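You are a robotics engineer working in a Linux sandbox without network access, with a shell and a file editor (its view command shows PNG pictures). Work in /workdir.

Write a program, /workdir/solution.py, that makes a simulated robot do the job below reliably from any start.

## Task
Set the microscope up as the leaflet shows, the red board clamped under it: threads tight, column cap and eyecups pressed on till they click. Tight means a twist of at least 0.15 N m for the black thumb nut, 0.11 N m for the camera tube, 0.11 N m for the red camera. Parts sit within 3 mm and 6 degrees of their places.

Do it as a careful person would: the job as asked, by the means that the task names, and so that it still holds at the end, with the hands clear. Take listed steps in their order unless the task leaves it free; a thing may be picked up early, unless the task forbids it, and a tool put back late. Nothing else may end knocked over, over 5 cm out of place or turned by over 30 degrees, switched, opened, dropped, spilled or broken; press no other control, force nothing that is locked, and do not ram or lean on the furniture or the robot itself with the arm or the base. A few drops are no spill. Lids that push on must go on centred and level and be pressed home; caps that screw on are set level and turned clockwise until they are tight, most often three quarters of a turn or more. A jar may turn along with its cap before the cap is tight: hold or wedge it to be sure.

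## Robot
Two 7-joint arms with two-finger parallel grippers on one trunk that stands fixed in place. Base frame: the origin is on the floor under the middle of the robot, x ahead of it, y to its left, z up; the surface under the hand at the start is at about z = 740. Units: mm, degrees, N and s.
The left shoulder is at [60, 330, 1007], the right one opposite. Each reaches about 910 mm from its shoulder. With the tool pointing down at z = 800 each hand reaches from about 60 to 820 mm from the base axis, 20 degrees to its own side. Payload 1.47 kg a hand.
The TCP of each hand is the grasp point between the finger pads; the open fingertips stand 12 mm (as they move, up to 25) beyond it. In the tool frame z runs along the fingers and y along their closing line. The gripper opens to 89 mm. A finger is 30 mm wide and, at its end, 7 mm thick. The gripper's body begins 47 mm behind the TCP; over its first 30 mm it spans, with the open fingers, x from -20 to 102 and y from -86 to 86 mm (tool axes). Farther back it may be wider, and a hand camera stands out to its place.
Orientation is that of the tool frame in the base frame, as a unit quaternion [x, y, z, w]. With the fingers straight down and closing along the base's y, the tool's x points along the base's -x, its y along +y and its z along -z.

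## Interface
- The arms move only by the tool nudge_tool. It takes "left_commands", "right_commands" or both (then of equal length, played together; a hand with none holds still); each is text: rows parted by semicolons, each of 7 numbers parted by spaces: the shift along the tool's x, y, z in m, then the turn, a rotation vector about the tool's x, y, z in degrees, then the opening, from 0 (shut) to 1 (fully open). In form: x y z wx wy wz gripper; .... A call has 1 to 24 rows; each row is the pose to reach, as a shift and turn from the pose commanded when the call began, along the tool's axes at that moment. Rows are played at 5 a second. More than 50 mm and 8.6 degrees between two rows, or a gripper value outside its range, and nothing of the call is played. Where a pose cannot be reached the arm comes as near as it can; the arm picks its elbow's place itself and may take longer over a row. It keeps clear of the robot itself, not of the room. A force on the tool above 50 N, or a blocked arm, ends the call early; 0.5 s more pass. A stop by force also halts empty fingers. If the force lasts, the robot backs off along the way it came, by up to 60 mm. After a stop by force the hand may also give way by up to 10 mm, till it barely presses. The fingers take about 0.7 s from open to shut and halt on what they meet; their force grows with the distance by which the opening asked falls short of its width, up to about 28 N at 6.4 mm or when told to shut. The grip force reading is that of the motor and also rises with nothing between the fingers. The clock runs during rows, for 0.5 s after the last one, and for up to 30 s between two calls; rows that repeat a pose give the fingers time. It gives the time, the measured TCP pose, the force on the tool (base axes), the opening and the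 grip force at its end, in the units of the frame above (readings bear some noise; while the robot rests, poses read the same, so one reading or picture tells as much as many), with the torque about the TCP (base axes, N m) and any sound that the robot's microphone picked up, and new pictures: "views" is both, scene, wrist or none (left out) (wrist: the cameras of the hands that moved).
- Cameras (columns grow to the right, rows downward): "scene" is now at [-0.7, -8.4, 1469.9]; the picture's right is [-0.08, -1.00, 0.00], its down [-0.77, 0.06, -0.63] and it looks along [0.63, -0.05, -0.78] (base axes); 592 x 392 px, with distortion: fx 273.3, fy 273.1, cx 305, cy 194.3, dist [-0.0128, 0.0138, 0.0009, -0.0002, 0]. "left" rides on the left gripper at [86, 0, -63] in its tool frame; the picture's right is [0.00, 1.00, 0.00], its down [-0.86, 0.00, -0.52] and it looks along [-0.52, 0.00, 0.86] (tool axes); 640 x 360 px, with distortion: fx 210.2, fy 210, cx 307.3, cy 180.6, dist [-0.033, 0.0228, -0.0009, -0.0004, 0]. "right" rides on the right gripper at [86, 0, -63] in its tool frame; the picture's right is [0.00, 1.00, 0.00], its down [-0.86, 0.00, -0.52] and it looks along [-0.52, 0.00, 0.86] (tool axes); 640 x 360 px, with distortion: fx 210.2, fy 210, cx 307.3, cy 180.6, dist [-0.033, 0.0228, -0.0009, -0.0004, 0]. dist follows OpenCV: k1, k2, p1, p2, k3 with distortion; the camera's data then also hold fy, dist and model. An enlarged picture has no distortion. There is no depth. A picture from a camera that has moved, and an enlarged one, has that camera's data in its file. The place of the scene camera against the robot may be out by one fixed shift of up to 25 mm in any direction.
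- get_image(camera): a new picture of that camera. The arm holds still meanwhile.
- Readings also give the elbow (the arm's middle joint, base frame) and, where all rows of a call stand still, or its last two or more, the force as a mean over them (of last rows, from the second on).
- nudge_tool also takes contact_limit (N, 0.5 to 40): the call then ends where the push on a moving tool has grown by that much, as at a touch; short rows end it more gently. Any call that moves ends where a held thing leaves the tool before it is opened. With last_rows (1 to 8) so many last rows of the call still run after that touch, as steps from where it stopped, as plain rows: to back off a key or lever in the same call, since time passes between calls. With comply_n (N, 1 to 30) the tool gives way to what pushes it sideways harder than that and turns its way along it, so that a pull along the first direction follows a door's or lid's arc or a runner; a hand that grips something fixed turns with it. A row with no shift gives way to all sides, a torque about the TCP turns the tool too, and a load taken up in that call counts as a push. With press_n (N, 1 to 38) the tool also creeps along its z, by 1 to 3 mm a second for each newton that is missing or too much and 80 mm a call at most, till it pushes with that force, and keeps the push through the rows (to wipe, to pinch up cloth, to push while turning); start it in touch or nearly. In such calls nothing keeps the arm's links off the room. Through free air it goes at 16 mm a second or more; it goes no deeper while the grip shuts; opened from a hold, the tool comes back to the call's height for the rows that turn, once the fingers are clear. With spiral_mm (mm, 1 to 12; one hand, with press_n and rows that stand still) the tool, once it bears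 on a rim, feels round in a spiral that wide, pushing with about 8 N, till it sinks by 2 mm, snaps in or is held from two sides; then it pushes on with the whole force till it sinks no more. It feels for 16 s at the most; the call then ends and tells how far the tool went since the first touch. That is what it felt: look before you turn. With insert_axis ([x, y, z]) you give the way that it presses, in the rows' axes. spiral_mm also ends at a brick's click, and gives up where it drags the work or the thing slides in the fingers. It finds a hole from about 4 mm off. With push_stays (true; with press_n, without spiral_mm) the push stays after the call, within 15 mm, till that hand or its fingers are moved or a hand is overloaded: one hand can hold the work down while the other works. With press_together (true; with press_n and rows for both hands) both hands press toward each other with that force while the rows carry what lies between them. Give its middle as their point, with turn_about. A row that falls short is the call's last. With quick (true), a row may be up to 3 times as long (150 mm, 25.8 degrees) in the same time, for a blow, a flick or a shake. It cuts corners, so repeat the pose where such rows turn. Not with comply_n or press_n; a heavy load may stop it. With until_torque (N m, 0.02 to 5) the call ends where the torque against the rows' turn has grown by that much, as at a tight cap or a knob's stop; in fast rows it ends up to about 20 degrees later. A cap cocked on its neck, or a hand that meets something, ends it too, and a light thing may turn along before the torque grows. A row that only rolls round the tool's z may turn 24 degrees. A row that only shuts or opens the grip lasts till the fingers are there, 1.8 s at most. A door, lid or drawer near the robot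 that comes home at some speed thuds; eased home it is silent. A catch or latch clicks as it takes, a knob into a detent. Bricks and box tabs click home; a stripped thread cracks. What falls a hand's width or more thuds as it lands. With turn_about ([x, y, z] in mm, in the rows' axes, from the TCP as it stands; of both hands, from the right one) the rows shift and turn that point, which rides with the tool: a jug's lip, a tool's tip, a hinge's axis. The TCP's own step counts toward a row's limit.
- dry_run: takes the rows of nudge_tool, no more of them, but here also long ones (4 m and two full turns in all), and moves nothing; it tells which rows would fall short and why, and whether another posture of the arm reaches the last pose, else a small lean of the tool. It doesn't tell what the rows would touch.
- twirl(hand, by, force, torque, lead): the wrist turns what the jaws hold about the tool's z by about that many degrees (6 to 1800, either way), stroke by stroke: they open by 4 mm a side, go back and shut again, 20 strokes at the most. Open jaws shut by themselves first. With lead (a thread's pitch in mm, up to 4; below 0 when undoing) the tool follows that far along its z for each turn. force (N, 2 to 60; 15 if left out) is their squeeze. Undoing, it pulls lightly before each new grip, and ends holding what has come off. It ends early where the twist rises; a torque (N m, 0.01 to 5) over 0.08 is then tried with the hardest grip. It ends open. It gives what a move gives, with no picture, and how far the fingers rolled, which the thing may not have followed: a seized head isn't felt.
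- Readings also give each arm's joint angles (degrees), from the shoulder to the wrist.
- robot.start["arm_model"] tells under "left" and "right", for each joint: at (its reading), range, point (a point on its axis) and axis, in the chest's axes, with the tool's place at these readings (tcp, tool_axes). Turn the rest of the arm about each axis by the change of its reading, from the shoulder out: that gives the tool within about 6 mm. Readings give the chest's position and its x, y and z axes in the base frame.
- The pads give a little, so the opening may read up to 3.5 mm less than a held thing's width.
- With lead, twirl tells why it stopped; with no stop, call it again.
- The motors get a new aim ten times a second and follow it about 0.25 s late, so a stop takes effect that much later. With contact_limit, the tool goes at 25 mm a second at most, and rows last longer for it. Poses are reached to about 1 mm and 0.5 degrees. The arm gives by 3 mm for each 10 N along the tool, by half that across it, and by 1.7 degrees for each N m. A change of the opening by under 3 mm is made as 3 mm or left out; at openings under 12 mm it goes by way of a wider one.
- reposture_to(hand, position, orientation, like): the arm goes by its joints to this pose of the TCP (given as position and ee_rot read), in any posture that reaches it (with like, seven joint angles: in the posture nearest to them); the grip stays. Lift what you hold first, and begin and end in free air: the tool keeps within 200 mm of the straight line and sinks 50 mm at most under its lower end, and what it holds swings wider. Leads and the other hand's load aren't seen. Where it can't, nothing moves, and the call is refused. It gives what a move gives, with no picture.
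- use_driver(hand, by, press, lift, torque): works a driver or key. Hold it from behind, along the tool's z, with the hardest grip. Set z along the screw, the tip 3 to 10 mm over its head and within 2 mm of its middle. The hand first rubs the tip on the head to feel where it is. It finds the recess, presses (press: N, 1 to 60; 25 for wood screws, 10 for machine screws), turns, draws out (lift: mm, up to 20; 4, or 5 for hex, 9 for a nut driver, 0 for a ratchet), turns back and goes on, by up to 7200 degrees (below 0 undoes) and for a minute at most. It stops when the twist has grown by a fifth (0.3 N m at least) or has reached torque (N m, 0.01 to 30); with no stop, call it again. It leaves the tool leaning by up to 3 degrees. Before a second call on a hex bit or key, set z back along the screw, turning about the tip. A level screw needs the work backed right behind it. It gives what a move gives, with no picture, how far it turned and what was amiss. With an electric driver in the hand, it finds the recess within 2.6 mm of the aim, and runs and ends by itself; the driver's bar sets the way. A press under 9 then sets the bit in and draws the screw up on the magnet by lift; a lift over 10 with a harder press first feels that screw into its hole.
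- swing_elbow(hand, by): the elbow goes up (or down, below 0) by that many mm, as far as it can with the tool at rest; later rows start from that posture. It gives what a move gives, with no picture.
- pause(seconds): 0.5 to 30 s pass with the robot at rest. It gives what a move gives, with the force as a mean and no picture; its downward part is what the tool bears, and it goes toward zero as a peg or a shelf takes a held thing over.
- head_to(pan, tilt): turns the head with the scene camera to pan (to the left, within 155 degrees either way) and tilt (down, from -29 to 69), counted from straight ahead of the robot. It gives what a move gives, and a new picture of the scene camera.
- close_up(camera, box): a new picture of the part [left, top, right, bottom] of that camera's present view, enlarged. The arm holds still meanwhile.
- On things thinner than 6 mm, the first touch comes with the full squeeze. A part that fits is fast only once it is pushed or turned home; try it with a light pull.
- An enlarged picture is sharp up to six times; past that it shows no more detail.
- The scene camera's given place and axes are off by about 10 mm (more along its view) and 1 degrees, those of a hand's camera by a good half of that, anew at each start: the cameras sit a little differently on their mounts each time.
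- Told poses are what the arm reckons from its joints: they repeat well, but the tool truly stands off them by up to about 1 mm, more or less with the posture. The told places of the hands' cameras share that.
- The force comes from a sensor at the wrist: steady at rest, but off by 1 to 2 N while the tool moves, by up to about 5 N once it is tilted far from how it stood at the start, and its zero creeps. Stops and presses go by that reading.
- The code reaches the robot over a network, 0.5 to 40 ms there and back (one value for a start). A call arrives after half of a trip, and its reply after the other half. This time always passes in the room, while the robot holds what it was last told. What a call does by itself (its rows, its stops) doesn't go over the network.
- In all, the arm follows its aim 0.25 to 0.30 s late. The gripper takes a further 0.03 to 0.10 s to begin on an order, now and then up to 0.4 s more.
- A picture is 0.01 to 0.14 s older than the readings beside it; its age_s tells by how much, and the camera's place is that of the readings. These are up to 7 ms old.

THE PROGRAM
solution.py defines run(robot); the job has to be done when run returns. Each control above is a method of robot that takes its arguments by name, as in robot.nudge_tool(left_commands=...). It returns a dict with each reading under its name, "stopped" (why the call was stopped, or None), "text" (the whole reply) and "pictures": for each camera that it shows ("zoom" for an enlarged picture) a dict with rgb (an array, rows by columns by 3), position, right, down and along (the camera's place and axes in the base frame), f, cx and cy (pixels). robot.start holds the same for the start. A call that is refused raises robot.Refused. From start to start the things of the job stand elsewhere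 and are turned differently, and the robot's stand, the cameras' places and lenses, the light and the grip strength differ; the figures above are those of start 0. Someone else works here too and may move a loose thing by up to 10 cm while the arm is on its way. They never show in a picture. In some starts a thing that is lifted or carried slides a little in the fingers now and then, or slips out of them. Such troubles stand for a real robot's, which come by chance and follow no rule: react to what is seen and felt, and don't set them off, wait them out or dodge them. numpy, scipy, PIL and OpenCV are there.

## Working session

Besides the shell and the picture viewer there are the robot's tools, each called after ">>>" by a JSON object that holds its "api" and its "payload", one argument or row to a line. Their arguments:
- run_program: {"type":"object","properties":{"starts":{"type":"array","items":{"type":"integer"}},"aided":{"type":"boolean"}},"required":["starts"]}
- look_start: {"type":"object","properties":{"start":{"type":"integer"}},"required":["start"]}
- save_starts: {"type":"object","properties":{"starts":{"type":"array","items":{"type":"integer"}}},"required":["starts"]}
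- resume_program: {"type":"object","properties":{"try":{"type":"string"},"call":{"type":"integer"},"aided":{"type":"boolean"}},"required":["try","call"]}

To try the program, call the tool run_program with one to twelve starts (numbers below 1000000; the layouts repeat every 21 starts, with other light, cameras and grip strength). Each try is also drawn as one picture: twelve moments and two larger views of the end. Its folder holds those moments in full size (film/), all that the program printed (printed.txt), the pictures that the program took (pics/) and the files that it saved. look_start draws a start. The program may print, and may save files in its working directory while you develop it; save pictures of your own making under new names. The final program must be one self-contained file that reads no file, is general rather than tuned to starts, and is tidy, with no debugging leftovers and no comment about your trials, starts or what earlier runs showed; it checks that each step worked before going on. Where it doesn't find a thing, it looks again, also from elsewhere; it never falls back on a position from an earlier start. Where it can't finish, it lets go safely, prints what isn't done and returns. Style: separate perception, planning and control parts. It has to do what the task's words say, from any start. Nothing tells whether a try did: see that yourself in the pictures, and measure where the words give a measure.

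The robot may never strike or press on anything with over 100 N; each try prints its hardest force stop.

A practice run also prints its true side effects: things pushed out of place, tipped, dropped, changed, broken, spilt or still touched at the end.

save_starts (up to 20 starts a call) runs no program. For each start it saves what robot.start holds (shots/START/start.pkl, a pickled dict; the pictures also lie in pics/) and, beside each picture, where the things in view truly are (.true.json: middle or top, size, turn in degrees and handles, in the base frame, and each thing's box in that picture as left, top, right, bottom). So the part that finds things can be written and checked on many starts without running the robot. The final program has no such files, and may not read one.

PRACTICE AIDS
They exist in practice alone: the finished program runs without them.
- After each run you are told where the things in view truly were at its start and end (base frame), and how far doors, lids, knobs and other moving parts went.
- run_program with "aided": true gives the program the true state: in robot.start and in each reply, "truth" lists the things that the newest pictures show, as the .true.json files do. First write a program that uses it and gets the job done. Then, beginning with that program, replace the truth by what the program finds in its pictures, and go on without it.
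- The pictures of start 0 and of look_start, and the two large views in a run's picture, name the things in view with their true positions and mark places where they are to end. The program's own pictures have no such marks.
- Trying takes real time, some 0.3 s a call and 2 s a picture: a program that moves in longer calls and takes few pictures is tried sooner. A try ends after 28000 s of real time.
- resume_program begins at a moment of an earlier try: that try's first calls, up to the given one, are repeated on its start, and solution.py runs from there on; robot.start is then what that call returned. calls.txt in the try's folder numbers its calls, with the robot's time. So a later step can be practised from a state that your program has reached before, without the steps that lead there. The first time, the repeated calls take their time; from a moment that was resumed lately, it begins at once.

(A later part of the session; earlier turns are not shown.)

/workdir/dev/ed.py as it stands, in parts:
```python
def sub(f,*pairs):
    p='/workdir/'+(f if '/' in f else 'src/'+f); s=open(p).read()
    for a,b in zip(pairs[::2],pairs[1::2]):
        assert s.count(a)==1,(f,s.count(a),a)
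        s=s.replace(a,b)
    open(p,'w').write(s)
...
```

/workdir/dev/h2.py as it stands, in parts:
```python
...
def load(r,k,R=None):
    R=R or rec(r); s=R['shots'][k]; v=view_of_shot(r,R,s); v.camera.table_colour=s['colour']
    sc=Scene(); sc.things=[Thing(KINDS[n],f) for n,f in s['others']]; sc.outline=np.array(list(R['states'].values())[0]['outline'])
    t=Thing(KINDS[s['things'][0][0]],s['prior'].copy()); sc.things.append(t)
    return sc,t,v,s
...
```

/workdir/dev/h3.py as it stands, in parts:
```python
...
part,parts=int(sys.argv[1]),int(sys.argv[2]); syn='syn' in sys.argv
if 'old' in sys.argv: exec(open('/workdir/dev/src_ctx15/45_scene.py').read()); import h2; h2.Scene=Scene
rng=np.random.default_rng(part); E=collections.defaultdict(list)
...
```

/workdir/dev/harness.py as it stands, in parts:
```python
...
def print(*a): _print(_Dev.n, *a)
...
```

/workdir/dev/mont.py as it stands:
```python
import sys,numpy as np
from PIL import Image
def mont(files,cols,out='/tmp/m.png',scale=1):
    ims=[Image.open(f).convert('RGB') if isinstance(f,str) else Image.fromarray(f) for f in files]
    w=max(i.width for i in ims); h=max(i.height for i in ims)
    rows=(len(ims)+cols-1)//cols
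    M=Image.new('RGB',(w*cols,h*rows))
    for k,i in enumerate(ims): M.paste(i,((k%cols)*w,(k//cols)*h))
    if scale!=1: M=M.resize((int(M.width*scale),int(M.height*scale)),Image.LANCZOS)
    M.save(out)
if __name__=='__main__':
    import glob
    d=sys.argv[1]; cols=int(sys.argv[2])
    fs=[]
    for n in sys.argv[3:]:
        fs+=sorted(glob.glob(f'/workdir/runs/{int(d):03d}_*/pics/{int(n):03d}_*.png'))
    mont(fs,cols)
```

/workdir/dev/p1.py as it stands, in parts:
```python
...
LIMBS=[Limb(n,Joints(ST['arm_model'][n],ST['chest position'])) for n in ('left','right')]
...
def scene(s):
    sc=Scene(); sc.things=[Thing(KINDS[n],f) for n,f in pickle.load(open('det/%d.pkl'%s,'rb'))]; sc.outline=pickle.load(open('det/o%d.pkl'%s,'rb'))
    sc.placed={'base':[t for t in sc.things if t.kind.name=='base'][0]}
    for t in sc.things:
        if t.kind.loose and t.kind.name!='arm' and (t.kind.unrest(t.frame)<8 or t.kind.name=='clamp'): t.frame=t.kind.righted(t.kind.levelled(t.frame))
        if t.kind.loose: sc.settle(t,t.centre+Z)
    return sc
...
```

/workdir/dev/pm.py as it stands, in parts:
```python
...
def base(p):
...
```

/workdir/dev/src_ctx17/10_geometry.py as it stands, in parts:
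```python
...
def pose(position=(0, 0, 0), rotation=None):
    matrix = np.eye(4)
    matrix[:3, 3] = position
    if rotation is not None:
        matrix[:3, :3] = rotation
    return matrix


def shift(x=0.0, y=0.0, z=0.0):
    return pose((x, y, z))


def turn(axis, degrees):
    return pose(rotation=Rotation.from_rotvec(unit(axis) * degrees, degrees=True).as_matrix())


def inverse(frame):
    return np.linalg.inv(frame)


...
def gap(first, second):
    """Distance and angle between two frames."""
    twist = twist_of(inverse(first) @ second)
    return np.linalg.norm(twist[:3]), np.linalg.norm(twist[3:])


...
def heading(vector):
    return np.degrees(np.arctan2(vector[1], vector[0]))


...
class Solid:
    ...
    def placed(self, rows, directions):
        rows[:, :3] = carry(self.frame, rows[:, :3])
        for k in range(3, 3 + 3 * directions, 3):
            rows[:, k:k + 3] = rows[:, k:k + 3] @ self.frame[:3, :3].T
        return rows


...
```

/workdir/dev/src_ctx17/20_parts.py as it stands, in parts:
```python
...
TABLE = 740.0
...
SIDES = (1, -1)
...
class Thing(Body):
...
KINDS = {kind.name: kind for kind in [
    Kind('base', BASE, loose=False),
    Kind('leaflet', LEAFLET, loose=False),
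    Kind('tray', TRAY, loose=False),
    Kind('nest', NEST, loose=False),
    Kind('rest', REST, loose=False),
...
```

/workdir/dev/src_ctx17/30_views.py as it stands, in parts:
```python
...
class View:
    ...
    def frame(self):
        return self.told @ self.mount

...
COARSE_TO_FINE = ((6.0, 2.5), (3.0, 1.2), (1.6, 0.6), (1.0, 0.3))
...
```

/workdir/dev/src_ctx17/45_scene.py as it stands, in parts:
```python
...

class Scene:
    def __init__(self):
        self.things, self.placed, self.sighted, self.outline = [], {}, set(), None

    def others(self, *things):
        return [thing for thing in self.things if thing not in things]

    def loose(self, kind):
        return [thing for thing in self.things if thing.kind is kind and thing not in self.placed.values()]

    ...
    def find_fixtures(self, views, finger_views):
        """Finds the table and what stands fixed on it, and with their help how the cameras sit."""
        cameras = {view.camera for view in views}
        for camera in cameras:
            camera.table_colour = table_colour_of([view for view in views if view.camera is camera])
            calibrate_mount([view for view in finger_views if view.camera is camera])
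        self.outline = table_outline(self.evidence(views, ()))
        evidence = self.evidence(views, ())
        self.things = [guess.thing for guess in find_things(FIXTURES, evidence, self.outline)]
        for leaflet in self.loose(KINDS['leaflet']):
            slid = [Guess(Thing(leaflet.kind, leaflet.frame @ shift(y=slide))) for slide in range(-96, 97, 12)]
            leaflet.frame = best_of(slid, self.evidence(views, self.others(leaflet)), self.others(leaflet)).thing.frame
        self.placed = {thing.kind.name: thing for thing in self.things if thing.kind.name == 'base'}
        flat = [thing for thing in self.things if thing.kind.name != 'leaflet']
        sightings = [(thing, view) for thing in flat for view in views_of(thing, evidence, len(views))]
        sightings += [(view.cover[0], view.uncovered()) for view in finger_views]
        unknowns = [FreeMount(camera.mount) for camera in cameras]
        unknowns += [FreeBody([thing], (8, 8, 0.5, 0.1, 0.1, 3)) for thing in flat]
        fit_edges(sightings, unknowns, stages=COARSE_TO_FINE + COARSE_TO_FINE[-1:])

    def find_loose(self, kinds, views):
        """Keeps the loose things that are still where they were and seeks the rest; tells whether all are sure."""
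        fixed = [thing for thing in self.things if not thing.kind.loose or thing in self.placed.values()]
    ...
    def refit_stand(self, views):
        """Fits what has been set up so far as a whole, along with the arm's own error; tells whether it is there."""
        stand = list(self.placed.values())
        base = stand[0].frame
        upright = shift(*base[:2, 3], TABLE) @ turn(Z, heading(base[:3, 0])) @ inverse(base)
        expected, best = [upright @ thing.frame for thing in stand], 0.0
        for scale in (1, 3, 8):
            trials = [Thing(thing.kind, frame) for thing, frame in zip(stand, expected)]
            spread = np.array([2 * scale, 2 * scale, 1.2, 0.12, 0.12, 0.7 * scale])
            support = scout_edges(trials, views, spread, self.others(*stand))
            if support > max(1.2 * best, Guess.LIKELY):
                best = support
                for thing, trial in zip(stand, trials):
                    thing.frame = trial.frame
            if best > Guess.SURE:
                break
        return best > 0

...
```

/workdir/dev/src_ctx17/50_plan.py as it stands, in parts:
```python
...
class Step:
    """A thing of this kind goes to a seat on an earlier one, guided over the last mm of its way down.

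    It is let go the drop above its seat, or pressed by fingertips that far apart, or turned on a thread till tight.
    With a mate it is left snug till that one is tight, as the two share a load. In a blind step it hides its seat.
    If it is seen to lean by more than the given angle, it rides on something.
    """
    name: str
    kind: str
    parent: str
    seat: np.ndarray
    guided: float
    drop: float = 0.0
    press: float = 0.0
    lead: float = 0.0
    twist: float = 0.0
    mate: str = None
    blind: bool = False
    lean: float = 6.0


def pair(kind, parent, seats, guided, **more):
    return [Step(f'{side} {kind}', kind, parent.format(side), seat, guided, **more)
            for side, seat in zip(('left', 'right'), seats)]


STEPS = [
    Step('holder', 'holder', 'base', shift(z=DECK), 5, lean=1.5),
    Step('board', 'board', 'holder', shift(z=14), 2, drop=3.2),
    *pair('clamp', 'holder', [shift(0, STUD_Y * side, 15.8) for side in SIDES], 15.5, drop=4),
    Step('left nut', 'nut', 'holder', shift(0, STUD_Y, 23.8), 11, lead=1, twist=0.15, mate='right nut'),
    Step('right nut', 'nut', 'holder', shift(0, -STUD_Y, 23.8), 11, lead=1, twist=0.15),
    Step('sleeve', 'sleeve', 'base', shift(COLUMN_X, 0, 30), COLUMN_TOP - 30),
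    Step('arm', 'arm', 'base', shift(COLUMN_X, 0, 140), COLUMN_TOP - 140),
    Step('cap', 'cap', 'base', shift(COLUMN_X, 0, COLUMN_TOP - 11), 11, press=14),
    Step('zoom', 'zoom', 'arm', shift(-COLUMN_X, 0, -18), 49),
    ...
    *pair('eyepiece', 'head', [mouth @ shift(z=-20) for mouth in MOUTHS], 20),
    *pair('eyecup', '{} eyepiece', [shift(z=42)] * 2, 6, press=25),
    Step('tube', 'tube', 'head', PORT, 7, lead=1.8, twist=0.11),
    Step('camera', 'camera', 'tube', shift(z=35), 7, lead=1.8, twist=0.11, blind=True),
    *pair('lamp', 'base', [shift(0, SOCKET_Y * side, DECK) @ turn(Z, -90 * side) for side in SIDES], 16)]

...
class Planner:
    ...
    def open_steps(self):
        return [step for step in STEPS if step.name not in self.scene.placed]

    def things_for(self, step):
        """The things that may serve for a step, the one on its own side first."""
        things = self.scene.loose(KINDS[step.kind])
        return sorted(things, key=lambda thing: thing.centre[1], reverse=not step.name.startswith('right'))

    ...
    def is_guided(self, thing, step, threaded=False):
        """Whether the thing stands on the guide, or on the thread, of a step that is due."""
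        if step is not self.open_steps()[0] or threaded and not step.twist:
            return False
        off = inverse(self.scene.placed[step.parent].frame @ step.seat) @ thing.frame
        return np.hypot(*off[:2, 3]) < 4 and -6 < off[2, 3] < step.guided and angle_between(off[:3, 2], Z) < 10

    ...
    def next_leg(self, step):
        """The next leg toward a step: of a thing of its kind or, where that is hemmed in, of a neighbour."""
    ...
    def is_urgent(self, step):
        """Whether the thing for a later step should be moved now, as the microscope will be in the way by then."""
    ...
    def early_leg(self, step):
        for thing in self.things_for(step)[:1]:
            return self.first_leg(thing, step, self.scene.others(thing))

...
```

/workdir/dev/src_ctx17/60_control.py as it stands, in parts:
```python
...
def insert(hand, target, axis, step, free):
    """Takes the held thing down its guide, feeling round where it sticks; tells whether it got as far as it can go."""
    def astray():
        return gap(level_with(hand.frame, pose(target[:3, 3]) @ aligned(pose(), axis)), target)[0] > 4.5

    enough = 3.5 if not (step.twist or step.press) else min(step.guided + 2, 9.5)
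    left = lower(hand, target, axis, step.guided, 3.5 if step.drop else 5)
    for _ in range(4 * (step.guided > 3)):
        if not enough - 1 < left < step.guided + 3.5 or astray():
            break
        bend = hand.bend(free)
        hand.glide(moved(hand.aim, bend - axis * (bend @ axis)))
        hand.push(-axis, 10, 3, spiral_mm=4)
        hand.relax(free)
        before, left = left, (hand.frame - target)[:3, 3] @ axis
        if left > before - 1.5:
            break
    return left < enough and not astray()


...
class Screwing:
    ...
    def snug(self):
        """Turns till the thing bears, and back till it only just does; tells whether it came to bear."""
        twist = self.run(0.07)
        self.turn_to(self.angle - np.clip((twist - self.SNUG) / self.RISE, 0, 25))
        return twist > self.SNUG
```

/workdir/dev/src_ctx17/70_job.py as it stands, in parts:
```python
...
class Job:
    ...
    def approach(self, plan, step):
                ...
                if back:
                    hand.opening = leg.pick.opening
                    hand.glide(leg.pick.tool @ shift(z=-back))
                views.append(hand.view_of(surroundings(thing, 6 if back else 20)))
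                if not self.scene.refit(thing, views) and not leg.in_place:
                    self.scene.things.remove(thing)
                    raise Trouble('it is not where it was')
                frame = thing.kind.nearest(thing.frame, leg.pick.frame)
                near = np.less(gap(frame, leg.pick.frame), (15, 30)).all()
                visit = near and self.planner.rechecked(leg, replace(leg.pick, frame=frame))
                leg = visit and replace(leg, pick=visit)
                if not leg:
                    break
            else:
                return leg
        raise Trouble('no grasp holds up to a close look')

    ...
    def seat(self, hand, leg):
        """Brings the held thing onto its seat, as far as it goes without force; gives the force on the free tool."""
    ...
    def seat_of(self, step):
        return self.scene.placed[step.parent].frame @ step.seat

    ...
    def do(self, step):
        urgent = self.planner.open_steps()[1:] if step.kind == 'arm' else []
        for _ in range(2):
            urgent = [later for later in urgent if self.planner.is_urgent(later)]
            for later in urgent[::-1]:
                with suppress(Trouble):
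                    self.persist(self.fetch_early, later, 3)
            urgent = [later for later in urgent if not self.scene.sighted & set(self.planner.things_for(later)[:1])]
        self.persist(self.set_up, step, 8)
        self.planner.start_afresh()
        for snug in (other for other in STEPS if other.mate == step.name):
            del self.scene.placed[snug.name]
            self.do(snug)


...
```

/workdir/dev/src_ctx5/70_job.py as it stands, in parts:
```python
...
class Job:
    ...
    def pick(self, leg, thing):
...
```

```bash
cd /workdir/dev; sed -n 750,887p ../runs/033_start69/log.txt | grep -v '^ *File\|^    \|^Traceback' | cut -c1-170 | head -120
```

```text
== left lamp  call 1000  real 2529s
 plan 0.9s lamp left w24 g7/1.0 (459,397,740 l7 r22 o38)>(602,57,758 l8 r293 o31)
  #1001 t1976 nudge l6 p(441.4 386.0 928.4) F(-0.2 0.5 -0.6) T(-0.06 -0.05 -0.03) w88.8 g0  
 refit lamp True (472.1 404.0 786.2) tilt 0.0 d (1.0 0.5 0.0) a0.4 q(0.80 0.77) shot 243
  #1003 t1978 nudge l3 p(450.1 392.1 854.8) F(-0.4 0.1 -0.5) T(-0.01 -0.08 -0.02) w37.6 g0  
 refit lamp True (471.5 404.4 786.2) tilt 0.0 d (-0.6 0.4 0.0) a0.3 q(0.57 0.76) shot 244
  #1005 t1979 nudge l2 p(454.5 394.4 824.9) F(-0.3 0.2 -0.5) T(-0.02 -0.06 -0.02) w37.6 g0  
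  #1006 t1982 nudge l12 p(457.7 397.0 790.9) F(-0.3 0.1 -0.5) T(-0.02 -0.06 -0.02) w37.6 g0 {'contact_limit': 6} 
  #1007 t1983 nudge l1 p(457.6 397.1 790.9) F(-0.4 0.3 -0.6) T(0.01 -0.04 -0.01) w24.1 g28  
  #1008 t1984 nudge l8 p(457.4 397.5 818.2) F(-0.1 0.2 -1.5) T(-0.01 -0.03 -0.02) w6.9 g28 {'contact_limit': 18} stopped in row 6 (left hand): the held thing left the too
 !! TROUBLE it slipped out of the fingers
  #1009 t1985 nudge l1 p(457.5 397.3 818.4) F(-0.2 -0.1 -0.5) T(0.02 -0.05 -0.02) w15.8 g0  
  #1010 t1988 nudge l6 p(451.7 393.9 868.1) F(-0.3 0.1 -0.7) T(-0.01 -0.06 -0.03) w15.8 g0 {'contact_limit': 15} 
  #1011 t1990 nudge l7 p(299.8 480.2 1059.9) F(-0.1 0.0 -0.7) T(0.00 -0.02 -0.02) w15.8 g0  
  #1012 t1991 repos l1 p(299.8 480.2 1060.0) F(-0.2 0.0 -0.4) T(0.01 -0.04 -0.03) w15.8 g0  
  #1013 t1996 nudge l24 p(405.4 600.6 1053.8) F(-0.4 0.0 -0.5) T(0.01 -0.07 -0.02) w88.8 g0  
  #1014 t2000 nudge l16 p(475.2 680.2 1049.8) F(-0.3 0.1 -0.6) T(-0.01 -0.06 -0.02) w88.8 g0  
  #1016 t2006 nudge l24 p(476.3 536.3 1049.2) F(-0.5 0.1 -0.9) T(-0.01 -0.08 -0.03) w88.8 g0  
  #1017 t2011 nudge l24 p(475.8 393.7 1050.2) F(-0.1 -0.2 -0.5) T(0.03 -0.01 -0.02) w88.8 g0  
  #1018 t2012 nudge l4 p(476.3 370.0 1050.1) F(-0.3 -0.1 -0.4) T(0.02 -0.05 -0.03) w88.8 g0  
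  #1020 t2014 nudge l6 p(476.3 161.0 1050.0) F(-0.3 0.5 -0.5) T(-0.04 -0.07 -0.02) w88.8 g0  
  #1022 t2016 nudge l5 p(645.0 159.9 1049.7) F(-0.5 0.0 -0.5) T(-0.01 -0.09 -0.01) w88.8 g0  
  #1024 t2018 nudge l6 p(645.2 367.7 1049.5) F(-0.2 0.1 -0.5) T(-0.02 -0.04 -0.01) w88.8 g0  
  #1026 t2022 nudge l14 p(300.5 480.8 1059.0) F(-0.4 -0.2 -0.5) T(0.05 -0.07 -0.03) w88.8 g0  
  #1027 t2023 repos l1 p(300.6 479.7 1060.0) F(-0.2 -0.1 -0.3) T(0.03 -0.04 -0.02) w88.8 g0  
  #1028 t2029 nudge r24 p(405.8 -585.1 1054.1) F(1.2 1.4 -0.2) T(-0.19 0.20 -0.01) w88.8 g0  
  #1029 t2032 nudge r16 p(476.4 -655.3 1051.0) F(1.0 1.4 0.0) T(-0.18 0.16 -0.01) w88.8 g0  
  #1031 t2038 nudge r24 p(476.4 -518.4 1050.5) F(1.0 1.3 -0.4) T(-0.16 0.16 0.00) w88.8 g0  
  #1032 t2043 nudge r24 p(475.8 -382.9 1049.7) F(1.1 1.3 -0.3) T(-0.16 0.18 -0.01) w88.8 g0  
  #1033 t2044 nudge r4 p(475.4 -359.6 1050.5) F(0.9 1.4 -0.3) T(-0.18 0.14 -0.01) w88.8 g0  
  #1035 t2046 nudge r5 p(476.4 -190.7 1050.0) F(1.0 1.2 -0.3) T(-0.17 0.15 0.00) w88.8 g0  
  #1037 t2048 nudge r5 p(645.1 -189.5 1049.6) F(1.0 1.6 0.1) T(-0.21 0.16 -0.05) w88.8 g0  
  #1039 t2050 nudge r5 p(644.9 -358.7 1049.8) F(1.0 1.3 -0.1) T(-0.16 0.15 -0.03) w88.8 g0  
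  #1041 t2054 nudge r14 p(299.3 -481.1 1059.3) F(0.7 1.1 -0.2) T(-0.13 0.12 0.00) w88.8 g0  
  #1042 t2055 repos r1 p(300.3 -481.1 1059.7) F(0.9 1.4 0.2) T(-0.19 0.15 -0.01) w88.8 g0  
 stand True base (602.5 -38.1 739.1 -0.0 -0.1 0.1) q(0.46) shot 254
 survey 1s True 24 leaflet(933 -281 870) t0; tray(496 -338 750) t0; rest(645 350 749) t0; nest(544 188 750) t0; lamp(778 -174 786) t0; lamp(470 403 786) t0 shot 264
 mounts ['(1.32 3.13 -2.66 0.02 0.10 0.27)', '(-3.03 3.54 -5.77 -0.29 -0.00 0.08)']
 plan 1.0s lamp left w24 g7/1.0 (458,396,740 l8 r23 o38)>(602,57,759 l8 r293 o31)
  #1043 t2062 nudge l6 p(438.3 384.7 928.4) F(-0.2 -0.1 -0.5) T(0.03 -0.05 -0.02) w88.8 g0  
 refit lamp True (469.9 404.1 786.2) tilt 0.0 d (0.3 0.7 0.0) a1.9 q(0.81 0.78) shot 265
  #1045 t2063 nudge l3 p(447.9 391.5 853.2) F(-0.4 0.2 -0.5) T(-0.02 -0.06 -0.03) w38.9 g0  
 refit lamp True (470.6 403.3 786.2) tilt 0.0 d (0.7 -0.7 0.0) a0.0 q(0.58 0.78) shot 266
  #1047 t2064 nudge l1 p(452.8 393.6 824.6) F(-0.4 0.3 -0.4) T(-0.03 -0.08 -0.03) w38.9 g0  
  #1048 t2067 nudge l12 p(456.4 395.4 790.2) F(-0.3 0.0 -0.4) T(0.00 -0.06 -0.02) w38.9 g0 {'contact_limit': 6} 
  #1049 t2068 nudge l1 p(456.3 395.3 790.2) F(-0.4 -0.3 -0.5) T(0.01 -0.08 -0.02) w24.1 g28  
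  #1050 t2070 nudge l8 p(456.7 396.0 830.5) F(-0.4 0.2 -1.5) T(-0.03 -0.08 -0.03) w24.1 g28 {'contact_limit': 18} 
  #1051 t2077 nudge l24 p(477.3 269.0 875.3) F(-0.4 0.1 -1.4) T(-0.01 -0.07 -0.02) w24.1 g28  
  #1052 t2081 nudge l20 p(600.9 60.3 849.5) F(-0.6 -0.1 -1.2) T(0.01 -0.09 -0.01) w24.1 g28  
 held True (1.7 -0.0 0.7 -0.0 2.7 0.0) q(0.65) shot 267
 stand True base (602.1 -38.6 739.0 0.1 -0.2 -0.1) q(0.55) shot 269
  #1055 t2084 nudge l4 p(601.6 59.0 831.6) F(-0.5 -0.2 -1.3) T(0.03 -0.08 -0.01) w24.1 g28 {'contact_limit': 8} 
  #1056 t2086 nudge l21 p(602.0 59.7 827.4) F(-0.2 1.6 -1.0) T(-0.03 -0.04 -0.01) w24.1 g28 {'contact_limit': 5} stopped in row 7 (left hand): TOUCH
 lower left 17.0
  #1057 t2086 nudge l1 p(602.0 59.6 827.6) F(-0.6 1.1 -0.3) T(0.03 -0.06 0.00) w24.1 g28  
  #1058 t2090 nudge l3 p(602.0 60.1 814.4) F(-0.5 0.7 -0.3) T(0.07 -0.06 0.00) w24.1 g28 {'press_n': 10, 'spiral_mm': 4} the left tool went since the first touch: [-0.5, 
  #1059 t2090 nudge l1 p(602.0 60.1 814.4) F(-0.8 0.1 -0.3) T(0.07 -0.04 -0.01) w24.1 g28  
  #1060 t2108 nudge l3 p(602.4 62.5 814.6) F(-5.5 -8.7 9.2) T(-0.29 0.09 -0.02) w24.1 g28 {'press_n': 10, 'spiral_mm': 4} the left tool went since the first touch: [-0.1,
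  #1061 t2109 nudge l3 p(602.3 62.4 814.6) F(-2.5 -8.2 5.4) T(-0.30 0.01 -0.08) w24.1 g28  
  #1062 t2110 nudge l3 p(602.1 62.4 814.6) F(0.7 -8.1 1.3) T(-0.33 -0.11 -0.12) w24.1 g28  
  #1063 t2111 nudge l3 p(602.3 62.2 814.6) F(-0.4 -6.8 0.7) T(-0.27 -0.06 -0.09) w24.1 g28  
 insert False (0.3 3.0 4.2)
  #1064 t2113 nudge l5 p(602.9 68.8 849.5) F(-0.2 -0.1 -1.2) T(0.01 -0.03 -0.02) w24.1 g28  
 held True (-0.9 0.0 0.3 -0.0 1.3 0.0) q(0.70) shot 270
 stand True base (602.2 -38.7 738.9 0.1 -0.1 -0.2) q(0.52) shot 272
  #1067 t2115 nudge l5 p(602.4 60.1 831.8) F(-0.2 0.0 -1.0) T(0.01 -0.05 -0.01) w24.1 g28 {'contact_limit': 8} 
  #1068 t2117 nudge l21 p(602.4 60.9 826.4) F(-1.1 0.9 -0.7) T(0.08 -0.04 0.01) w24.1 g28 {'contact_limit': 5} stopped in row 7 (left hand): TOUCH
 lower left 15.9
  #1069 t2118 nudge l1 p(602.7 60.0 827.6) F(-0.2 0.6 -0.4) T(0.05 -0.07 0.00) w24.1 g28  
  #1070 t2121 nudge l3 p(602.5 60.2 814.3) F(-0.3 1.1 -0.2) T(0.00 -0.06 0.00) w24.1 g27 {'press_n': 10, 'spiral_mm': 4} the left tool went since the first touch: [-0.4, 
  #1071 t2122 nudge l1 p(602.5 60.2 814.3) F(-0.8 0.4 -0.3) T(0.02 -0.07 0.00) w24.1 g28  
  #1072 t2129 nudge l3 p(600.5 61.2 814.3) F(-0.1 0.3 0.3) T(0.03 0.00 -0.01) w24.1 g28 {'press_n': 10, 'spiral_mm': 4} the left tool went since the first touch: [-2.3, 0
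 insert False (-1.8 1.1 3.8)
  #1073 t2131 nudge l5 p(601.0 60.9 851.5) F(-0.2 0.0 -1.2) T(0.01 -0.03 -0.01) w24.1 g28  
 held True (-0.3 0.3 -0.1 0.5 0.7 -0.3) q(0.70) shot 273
 stand True base (602.4 -38.7 739.0 0.1 -0.1 -0.1) q(0.52) shot 275
  #1076 t2133 nudge l5 p(602.4 59.9 831.1) F(-0.5 -0.7 -1.1) T(0.10 -0.08 -0.01) w24.1 g28 {'contact_limit': 8} 
  #1077 t2137 nudge l21 p(602.1 61.3 814.1) F(0.1 1.2 0.0) T(0.12 -0.05 0.00) w24.1 g28 {'contact_limit': 5} stopped in row 16 (left hand): TOUCH
 lower left 3.7
  #1078 t2138 nudge l1 p(602.1 61.2 814.1) F(-0.3 2.4 -0.2) T(0.14 -0.03 0.02) w24.1 g28  
  #1079 t2146 nudge l3 p(600.2 61.6 814.2) F(0.1 0.9 -0.8) T(0.06 -0.07 -0.01) w24.1 g28 {'press_n': 10, 'spiral_mm': 4} the left tool went since the first touch: [-2.1, 
 insert False (-1.9 1.3 3.8)
  #1080 t2147 nudge l5 p(600.3 61.3 852.0) F(-0.2 0.0 -1.1) T(0.01 -0.04 -0.01) w24.1 g28  
 !! TROUBLE it does not go in
  #1081 t2153 nudge l24 p(474.6 290.2 868.5) F(-0.1 -0.1 -1.1) T(0.01 -0.03 -0.02) w24.1 g28  
  #1082 t2158 nudge l20 p(457.0 395.4 829.8) F(0.0 0.1 -1.6) T(-0.01 -0.03 -0.02) w24.1 g28  
 held True (-1.9 -0.2 8.7 -0.4 3.0 0.4) q(0.22 0.16 0.11 0.46 0.46 0.46 0.34 0.83 0.84) shot 276
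  #1084 t2160 nudge l4 p(452.8 393.6 811.9) F(-0.3 0.2 -2.0) T(-0.02 -0.07 -0.03) w24.1 g28 {'contact_limit': 8} 
  #1085 t2163 nudge l16 p(453.2 393.4 800.1) F(-0.1 0.3 -0.5) T(-0.02 -0.06 -0.03) w24.1 g28 {'contact_limit': 5} stopped in row 12 (left hand): TOUCH
 lower left 1.1
  #1086 t2164 nudge l1 p(453.2 393.4 800.1) F(-0.2 0.3 -0.6) T(-0.03 -0.06 -0.03) w38.0 g0  
  #1087 t2166 nudge l7 p(429.4 379.6 896.9) F(-0.3 0.5 -0.7) T(-0.06 -0.07 -0.05) w38.0 g0  
  #1088 t2168 nudge l7 p(298.9 479.2 1059.7) F(-0.2 0.2 -0.5) T(-0.01 -0.04 -0.02) w38.0 g0  
  #1089 t2171 repos l1 p(299.8 480.8 1060.5) F(0.0 0.4 -0.5) T(-0.04 -0.01 -0.03) w38.0 g0  
  #1090 t2173 nudge l7 p(546.4 470.0 1049.3) F(-0.1 0.0 -0.2) T(0.02 -0.04 -0.03) w88.8 g0  
  #1092 t2175 nudge l6 p(545.9 259.3 1049.5) F(-0.2 0.1 -0.6) T(-0.02 -0.03 -0.02) w88.8 g0  
  #1094 t2177 nudge l4 p(546.5 101.1 1049.3) F(-0.4 0.2 -0.8) T(-0.02 -0.07 -0.02) w88.8 g0  
  #1096 t2179 nudge l5 p(714.6 124.5 1050.6) F(-0.2 0.0 -0.3) T(-0.02 -0.05 -0.04) w88.8 g0  
  #1098 t2180 nudge l4 p(715.2 258.4 1049.8) F(-0.3 -0.4 -0.7) T(0.05 -0.06 -0.02) w88.8 g0  
  #1100 t2182 nudge l6 p(714.9 470.8 1049.7) F(0.1 0.2 -0.5) T(-0.04 -0.02 -0.02) w88.8 g0  
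  #1102 t2186 nudge l11 p(300.6 479.1 1059.9) F(0.0 0.2 -0.6) T(-0.03 0.00 -0.02) w88.8 g0  
  #1103 t2187 repos l1 p(300.6 479.3 1059.5) F(-0.2 0.3 -0.6) T(-0.04 -0.04 -0.02) w88.8 g0  
  #1104 t2189 nudge r7 p(546.1 -519.2 1049.9) F(1.1 1.5 0.0) T(-0.19 0.17 -0.01) w88.8 g0  
  #1106 t2190 nudge r6 p(546.3 -300.6 1050.0) F(1.4 1.1 -0.4) T(-0.14 0.22 0.00) w88.8 g0  
  #1108 t2192 nudge r4 p(545.4 -179.2 1050.5) F(0.9 1.7 0.0) T(-0.22 0.15 -0.01) w88.8 g0  
  #1110 t2194 nudge r6 p(714.7 -154.6 1050.3) F(1.0 1.7 0.2) T(-0.22 0.17 -0.06) w88.8 g0  
  #1112 t2195 nudge r4 p(715.1 -299.0 1050.2) F(0.8 1.8 -0.1) T(-0.21 0.15 -0.06) w88.8 g0  
  #1114 t2197 nudge r6 p(715.3 -520.2 1049.1) F(1.4 2.1 0.3) T(-0.25 0.22 -0.06) w88.8 g0  
  #1116 t2200 nudge r11 p(299.7 -479.5 1060.8) F(0.9 1.2 0.2) T(-0.16 0.16 -0.01) w88.8 g0  
  #1117 t2201 repos r1 p(299.8 -480.9 1060.1) F(1.2 1.5 0.3) T(-0.18 0.19 -0.02) w88.8 g0  
 stand True base (601.3 -38.8 739.9 -0.2 -0.1 0.0) q(0.44) shot 288
 survey 0s True 24 leaflet(933 -281 870) t0; tray(496 -338 750) t0; rest(645 350 749) t0; nest(544 188 750) t0; lamp(778 -174 786) t0; lamp(471 403 786) t0 shot 300
 mounts ['(1.32 3.13 -2.66 0.02 0.10 0.27)', '(-3.03 3.54 -5.77 -0.29 -0.00 0.08)']
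 plan 0.9s lamp left w24 g7/1.0 (459,397,740 l7 r21 o38)>(601,57,759 l8 r293 o31)
  #1118 t2206 nudge l6 p(439.4 385.8 929.6) F(-0.2 0.4 -0.7) T(-0.04 -0.06 -0.03) w88.8 g0  
 refit lamp True (470.7 404.0 786.2) tilt 0.0 d (0.1 0.7 -0.0) a0.2 q(0.82 0.80) shot 301
  #1120 t2208 nudge l3 p(448.2 391.5 854.4) F(-0.1 0.3 -0.5) T(-0.04 -0.05 -0.03) w38.0 g0  
 refit lamp True (471.2 404.1 786.2) tilt 0.0 d (0.5 0.1 0.0) a0.1 q(0.83 0.78) shot 302
  #1122 t2209 nudge l2 p(453.0 394.5 824.7) F(-0.1 0.3 -0.4) T(-0.04 -0.03 -0.03) w38.0 g0  
  #1123 t2212 nudge l12 p(457.7 396.3 790.1) F(-0.1 0.3 -0.6) T(-0.03 -0.05 -0.03) w38.0 g0 {'contact_limit': 6} 
```

```bash
cd /workdir/dev; cat p1.py; cat sh.py | head -40; cat build.py; grep -n "def level_with" -A8 ../src/10_geometry.py; grep -n "def heading" -A4 ../src/10_geometry.py; grep -n "def inside" -B1 -A8 ../src/*.py
```

```text
from lib import *
ST=pickle.load(open('/workdir/shots/0/start.pkl','rb'))
LIMBS=[Limb(n,Joints(ST['arm_model'][n],ST['chest position'])) for n in ('left','right')]
def desc(l):
    def v(x):
        s=l.limb.state(x.tool); return '(%d,%d l%d r%d o%d)'%(x.frame[0,3],x.frame[1,3],np.hypot(*s[3:5]),l.limb.roll(x.tool)[1],x.opening)
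    return '%s %s g%d/%.1f %s>%s'%(l.thing.kind.name,l.limb.name[0],angle_between(l.grasp.tool[:3,2],-Z),l.grasp.cost,v(l.pick),v(l.put))
def scene(s):
    sc=Scene(); sc.things=[Thing(KINDS[n],f) for n,f in pickle.load(open('det/%d.pkl'%s,'rb'))]; sc.outline=pickle.load(open('det/o%d.pkl'%s,'rb'))
    sc.placed={'base':[t for t in sc.things if t.kind.name=='base'][0]}
    for t in sc.things:
        if t.kind.loose and t.kind.name!='arm' and (t.kind.unrest(t.frame)<8 or t.kind.name=='clamp'): t.frame=t.kind.righted(t.kind.levelled(t.frame))
        if t.kind.loose: sc.settle(t,t.centre+Z)
    return sc
def sim(s,full):
    sc=scene(s); P=Planner(LIMBS,sc); o=[]; t00=time.time(); costs=[]
    old=P.route
    def route(*a,**k):
        r=old(*a,**k); costs.append(round(float(r[0]),1)); return r
    P.route=route
    for st in STEPS:
        if st.name=='arm':
            U=P.open_steps()[1:]
            for _ in range(2):
                U=[u for u in U if P.is_urgent(u)]; V=[]
                for later in U[::-1]:
                    t0=time.time(); costs.clear(); l=P.early_leg(later)
                    if l: l.thing.frame=l.put.frame
                    else: V.append(later)
                    o.append('EARLY %s %s %s %.0fs'%(later.name,l and desc(l),costs,time.time()-t0))
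                U=V
        t0=time.time(); txt=[]; costs.clear()
        for _ in range(5):
            l=P.next_leg(st)
            if not l: txt.append('NO ROUTE' if P.things_for(st) else 'MISSING'); break
            txt.append(desc(l)); l.thing.frame=l.put.frame
            if l.put.station.step: break
        th=l.thing if l else (P.things_for(st)+[Thing(KINDS[st.kind],pose())])[0]
        if th not in sc.things: sc.things.append(th)
        th.frame=sc.placed[st.parent].frame@st.seat; sc.placed[st.name]=th
        if st.press and l:
            f=P.pressing_frame(l.limb,th,st.press,l.put.tool); txt[-1]+=' press '+('NONE' if f is None else '%d'%angle_between(f[:3,2],-th.frame[:3,2]))
        if full or not l or len(txt)>1 or costs[0]>9 or 'NONE' in txt[-1]: o.append('%s: %s %s %.0fs'%(st.name,' | '.join(txt),costs,time.time()-t0))
    n=[len(list(P.survey_frames(l,k))) for k in range(3) for l in LIMBS]
    print(s,sc.placed['base'].frame[:2,3].round(),n,'%.0fs'%(time.time()-t00),'\n   '+'\n   '.join(o),flush=True)
if __name__=='__main__':
    for s in map(int,sys.argv[1:]): sim(s,len(sys.argv)==2)
"""sh.py RUN shot... [raw] [gN] : overlays of logged fits"""
from lib import *
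from PIL import Image
def rundir(r): return '/workdir/runs/'+r if glob.glob('/workdir/runs/'+r) else sorted(glob.glob('/workdir/runs/%s*'%r))[0]
def rec(r): return pickle.load(open(rundir(r)+'/rec.pkl','rb'))
def zooms(r): return sorted(glob.glob(rundir(r)+'/pics/*_zoom.png'),key=lambda f:int(f.split('/')[-1].split('_')[0]))
def view_of_shot(r,R,s):
    Zs=zooms(r); n=sum(x[0]=='close_up' for x in R['replies'])
    p=dict(s['meta'][0]); p['rgb']=np.array(Image.open(Zs[len(Zs)-n+s['index']]).convert('RGB'))
    c=Camera(p,pose()); c.offset=np.zeros(3); c.mount[:]=s['mount']; return View(p,c,s['meta'][1])
if __name__=='__main__':
    r=sys.argv[1]; R=rec(r); ims=[]; g=1.3
    if 'rp' in sys.argv: R['shots']=pickle.load(open('/tmp/shots.pkl','rb'))
    for a in sys.argv[2:]:
        if a[0]=='g': g=float(a[1:])
    for a in sys.argv[2:]:
        if not a[0].isdigit(): continue
        s=R['shots'][int(a.rstrip('r'))]; v=view_of_shot(r,R,s); T=[Thing(KINDS[n],f) for n,f in s['things']]; O=[Thing(KINDS[n],f) for n,f in s['others']]
        im=overlay(v,[] if a[-1]=='r' else T,others=O,gain=g); cv2.putText(im,'%s %s #%d'%(a,s['tag'],s['n']),(4,14),0,.5,(255,255,0),1); ims.append(im)
    mont(ims,min(len(ims),3 if len(ims)!=4 else 2))
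"""build.py final | build.py dev [until=STEP] [from=RUN_DIR_PREFIX:STEP] [extra=FILE]"""
import sys,glob,pickle
src=''.join(open(f).read() for f in sorted(glob.glob('/workdir/src/*.py')))
if sys.argv[1]=='dev':
    o=dict(a.split('=',1) for a in sys.argv[2:]); st=None
    if 'from' in o:
        r,step=o['from'].split(':'); d=glob.glob('/workdir/runs/%s*'%r)[0]
        st=pickle.load(open(d+'/rec.pkl','rb'))['states'][step]; print('resume try',d.split('/')[-1],'call',st['n'])
    src+='\nUNTIL=%r\nSTATE=%r\nSKIP=%r\n'%(o.get('until'),st,o.get('skip','').split(','))+open('/workdir/dev/harness.py').read()
    if 'extra' in o: src+=open(o['extra']).read()
open('/workdir/solution.py','w').write(src); compile(src,'solution.py','exec')
77:def level_with(frame, model):
78-    """The frame shifted along the model's z to the model's height."""
79-    return moved(frame, model[:3, 2] * ((model - frame)[:3, 3] @ model[:3, 2]))
80-
81-
82-def blend(first, second, share):
83-    return first @ frame_of(twist_of(inverse(first) @ second) * share)
84-
85-
68:def heading(vector):
69-    return np.degrees(np.arctan2(vector[1], vector[0]))
70-
71-
72-def moved(frame, offset):
../src/10_geometry.py-92-
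../src/10_geometry.py:93:def inside(outline, points):
../src/10_geometry.py-94-    """How far each point lies inside the convex outline, seen from above."""
../src/10_geometry.py-95-    sides = ConvexHull(outline[:, :2]).equations
../src/10_geometry.py-96-    return -(points[..., :2] @ sides[:, :2].T + sides[:, 2]).max(axis=-1)
../src/10_geometry.py-97-
../src/10_geometry.py-98-
../src/10_geometry.py-99-@dataclass
../src/10_geometry.py-100-class Solid:
../src/10_geometry.py-101-    """A prism along its z whose section is a rectangle with round corners."""
```

```bash
cd /workdir; for r in runs/02[5-9]* runs/03*; do grep -B1 "TROUBLE it slipped" $r/log.txt | grep "nudge" | sed "s|^|$(basename $r) |" | awk '{print $1,$5,$6,$7,$8}' ; done | tr '\n' ';' | cut -c1-5000
```

```text
025_start0 r6 p(794.9 -362.1 914.2);025_start10 r8 p(812.0 -246.4 808.8);025_start12 l7 p(466.4 -61.9 930.1);025_start6 l4 p(727.6 357.0 884.5);027_start17 r24 p(555.3 -273.5 838.9);027_start18 r12 p(494.5 -468.3 814.2);027_start18 r6 p(664.8 -330.2 814.6);027_start18 r12 p(492.7 -493.8 805.7);028_start29 l18 p(559.0 95.7 996.7);028_start29 l24 p(472.9 147.2 985.8);028_start29 l22 p(533.8 314.5 817.1);028_start40 l24 p(529.7 186.2 1042.9);028_start40 r24 p(627.2 -434.8 877.5);028_start40 r8 p(617.9 -482.3 816.2);029_start43 r16 p(597.9 -303.0 832.3);029_start43 l22 p(482.6 352.7 909.6);029_start43 r16 p(660.1 -231.7 947.2);029_start46 r8 p(490.1 -227.0 812.2);029_start46 r19 p(647.8 -359.8 917.2);029_start46 r10 p(467.1 -208.0 956.7);029_start47 l6 p(801.3 216.4 990.4);029_start47 l24 p(654.8 299.8 942.3);029_start48 r12 p(663.8 -473.2 813.0);029_start48 r16 p(625.6 -139.9 1028.7);029_start48 r23 p(723.7 -398.0 915.8);029_start51 l17 p(761.6 228.9 919.6);031_start46 r10 p(566.3 -491.7 915.4);031_start46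 l22 p(530.2 367.5 854.9);031_start60 l9 p(746.0 453.1 839.8);032_start46 r9 p(810.6 -171.4 812.2);032_start46 l8 p(531.2 367.6 830.7);032_start46 r24 p(453.5 -159.7 1021.2);032_start64 r24 p(514.1 -500.8 883.1);032_start69 l3 p(626.2 -279.2 831.2);032_start69 r8 p(524.6 -467.2 806.3);032_start71 l18 p(603.7 110.5 993.6);033_start69 l8 p(457.4 397.5 818.2);033_start81 l24 p(462.7 0.7 969.2);
```

```bash
cd /workdir/dev; export OMP_NUM_THREADS=1 OPENBLAS_NUM_THREADS=1; cat > /tmp/e1.py <<'E'
from ed import *
import re
sub('45_scene.py',
'''class Scene:
''','''def on_table(frame):
    """The frame set level on the table."""
    return shift(*frame[:2, 3], TABLE) @ turn(Z, heading(frame[:3, 0]))


class Scene:
''',
'''stages=COARSE_TO_FINE + COARSE_TO_FINE[-1:])
''','''stages=COARSE_TO_FINE + COARSE_TO_FINE[-1:])
        for thing in flat:
            thing.frame = on_table(thing.frame)
''',
'''        base = stand[0].frame
        upright = shift(*base[:2, 3], TABLE) @ turn(Z, heading(base[:3, 0])) @ inverse(base)
''','''        upright = on_table(stand[0].frame) @ inverse(stand[0].frame)
''')
sub('50_plan.py',
'''    It is let go the drop above its seat, or pressed by fingertips that far apart, or turned on a thread till tight.
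    With a mate it is left snug till that one is tight, as the two share a load. In a blind step it hides its seat.
    If it is seen to lean by more than the given angle, it rides on something.
''','''    It has gone in if it bears less than the leeway short of its seat. It is let go the drop above its seat, or pressed
    by fingertips that far apart, or turned on a thread till tight. With a mate it is left snug till that one is tight,
    as the two share a load. In a blind step it hides its seat. If it is seen to lean by more than the given angle, it
    rides on something.
''',
'''    guided: float
    drop''','''    guided: float
    leeway: float = 3.5
    drop''',
"23.8), 11, lead=1, twist=0.15, mate","23.8), 11, 9.5, lead=1, twist=0.15, mate",
"23.8), 11, lead=1, twist=0.15)","23.8), 11, 9.5, lead=1, twist=0.15)",
"11, press=14","11, 9.5, press=14",
"6, press=25","6, 8, press=25",
"PORT, 7, lead","PORT, 7, 9, lead",
"shift(z=35), 7, lead","shift(z=35), 7, 9, lead",
"for side in SIDES], 16)]","for side in SIDES], 16, 7)]",
'''def pair(kind, parent, seats, guided, **more):
    return [Step(f'{side} {kind}', kind, parent.format(side), seat, guided, **more)''',
'''def pair(kind, parent, seats, *lengths, **more):
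    return [Step(f'{side} {kind}', kind, parent.format(side), seat, *lengths, **more)''')
sub('60_control.py',
'''    enough = 3.5 if not (step.twist or step.press) else min(step.guided + 2, 9.5)
''','',
"if not enough - 1 < left","if not step.leeway - 1 < left",
"return left < enough and","return left < step.leeway and")
sub('70_job.py',
'''            del self.scene.placed[snug.name]
''','''            self.scene.placed.pop(snug.name).frame = self.seat_of(snug)
''',
'''                near = np.less(gap(frame, leg.pick.frame), (15, 30)).all()
''','''                near = np.less(gap(frame, leg.pick.frame), (15, 30)).all()
                near &= leg.in_place or not self.planner.is_guided(thing, leg.put.station.step, True)
''')
E
PYTHONPATH=. python3 /tmp/e1.py; cat lib.py | head -30; grep -n "find_way\|travel" harness.py ../src/*.py | cut -c1-160; python3 -c "
import pickle
for s in (0,5,9): print(pickle.load(open('det/o%d.pkl'%s,'rb')).round().tolist())" | cut -c1-700
```

```text
import glob,sys,pickle,time,json
sys.path.insert(0,'/workdir/dev')
def load_src(ns,upto='99'):
    for f in sorted(glob.glob('/workdir/src/*.py')):
        if f.split('/')[-1][:2]<=upto: exec(compile(open(f).read(),f,'exec'),ns)
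load_src(globals())
from mont import mont
np.set_printoptions(precision=2,suppress=True,linewidth=170)
def log(n): return pickle.load(open(glob.glob('/workdir/runs/%03d_*/log.pkl'%n)[0],'rb'))
def overlay(view,bodies,k=1,crop=None,others=(),flip=True,gain=1.0):
    im=cv2.resize((255*(view.rgb/255.)**(1/gain)).astype(np.uint8),None,fx=k,fy=k,interpolation=cv2.INTER_CUBIC); al=[]
    for b in bodies:
        i,l,t,_,_=visible_edges(b,view,[o for o in list(bodies)+list(others) if o is not b])
        if not len(l): continue
        P=carry(b.frame,l); uv=view.project(P); al.append(uv)
        d=t@b.frame[:3,:3].T*b.shape.spacing*.2
        for a,c in zip(view.project(P-d),view.project(P+d)):
            cv2.line(im,tuple(np.round(((a+.5)*k-.5)*16).astype(int).tolist()),tuple(np.round(((c+.5)*k-.5)*16).astype(int).tolist()),(0,255,0),1,cv2.LINE_AA,4)
    if crop and al:
        uv=np.vstack(al); c=(uv.min(0)+uv.max(0))/2*k; h=max((uv.max(0)-uv.min(0)).max()*k/2*1.12,20)
        s=crop/2/h; im=cv2.warpAffine(im,np.array([[s,0,crop/2-s*c[0]],[0,s,crop/2-s*c[1]]]),(crop,crop),flags=cv2.INTER_AREA if s<1 else cv2.INTER_LINEAR)
    return im[::-1,::-1].copy() if flip else im
harness.py:147:            h.travel(pose(sc.placed['tube'].centre) @ shift(-55, 185 * limb.side, -25) @ turn(Z, -70 * limb.side) @ turn(Y, -42) @ DOWN, sc.thing
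../src/50_plan.py:398:def find_way(limb, start, end, held, bodies, laden=False):
../src/50_plan.py:760:            way = find_way(limb, start, end, balls, [*bodies, *more], balls is laden)
../src/50_plan.py:827:            way = find_way(limb, limb.home, frame, hand_balls(WIDEST, 12), self.scene.things)
../src/60_control.py:89:    def travel(self, target, bodies):
../src/60_control.py:95:        states = find_way(self.limb, self.aim, target, balls, bodies, bool(self.load))
../src/70_job.py:25:                    hand.travel(hand.limb.home, self.scene.things)
../src/70_job.py:37:                    hand.travel(frame, self.scene.things)
../src/70_job.py:67:        hand.travel(frame, self.scene.things)
../src/70_job.py:139:            hand.travel(leg.pick.hover, self.scene.things)
../src/70_job.py:187:        hand.travel(visit.lifted, self.scene.things)
../src/70_job.py:198:        hand.travel(visit.lifted, self.scene.things)
../src/70_job.py:257:        hand.travel(moved(target, 30 * seat[:3, 2]), self.scene.things)
[[960.0, -765.0, 740.0], [970.0, -95.0, 740.0], [970.0, 415.0, 740.0], [965.0, 420.0, 740.0], [795.0, 425.0, 740.0], [395.0, 425.0, 740.0], [370.0, -640.0, 740.0], [370.0, -670.0, 740.0], [395.0, -765.0, 740.0], [420.0, -770.0, 740.0], [950.0, -770.0, 740.0]]
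[[365.0, -610.0, 740.0], [375.0, -630.0, 740.0], [395.0, -630.0, 740.0], [965.0, -620.0, 740.0], [965.0, -445.0, 740.0], [960.0, 575.0, 740.0], [670.0, 580.0, 740.0], [635.0, 580.0, 740.0], [400.0, 575.0, 740.0], [365.0, -510.0, 740.0]]
[[580.0, 580.0, 740.0], [400.0, 575.0, 740.0], [360.0, -515.0, 740.0], [360.0, -540.0, 740.0], [365.0, -655.0, 740.0], [370.0, -730.0, 740.0], [375.0, -755.0, 740.0], [395.0, -755.0, 740.0], [955.0, -620.0, 740.0], [960.0, -615.0, 740.0], [965.0, 35.0, 740.0], [965.0, 580.0, 740.0]]
```

```bash
cd /workdir/dev; export OMP_NUM_THREADS=1 OPENBLAS_NUM_THREADS=1; cat > p5.py <<'E'
"""p5.py STARTS: collects the laden ways of the planning regression"""
from p1 import *
import lib
if __name__=='__main__':
  for s in map(int,sys.argv[1:]):
    sc=scene(s); P=Planner(LIMBS,sc); out=[]
    def note(l):
        out.append(dict(kind=l.thing.kind.name,limb=l.limb.name,start=l.pick.lifted,end=l.put.lifted,tool=l.grasp.tool,width=l.grasp.width,others=[(t.kind.name,t.frame) for t in sc.others(l.thing)],outline=sc.outline))
    for st in STEPS:
        if st.name=='arm':
            for later in [u for u in P.open_steps()[1:] if P.is_urgent(u)][::-1]:
                l=P.early_leg(later)
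                if l: note(l); l.thing.frame=l.put.frame
        for _ in range(5):
            l=P.next_leg(st)
            if not l: print(s,st.name,'none'); break
            note(l); l.thing.frame=l.put.frame
            if l.put.station.step: break
        th=l.thing if l else (P.things_for(st)+[Thing(KINDS[st.kind],pose())])[0]
        if th not in sc.things: sc.things.append(th)
        th.frame=sc.placed[st.parent].frame@st.seat; sc.placed[st.name]=th
    pickle.dump(out,open('/tmp/ways%d.pkl'%s,'wb'))
E
time (python3 p5.py 0 2 4 6 8 & python3 p5.py 1 18 12 9 15; wait)
```

```text
2 right lamp none
real	4m17.836s
user	8m12.001s
sys	0m7.218s
```

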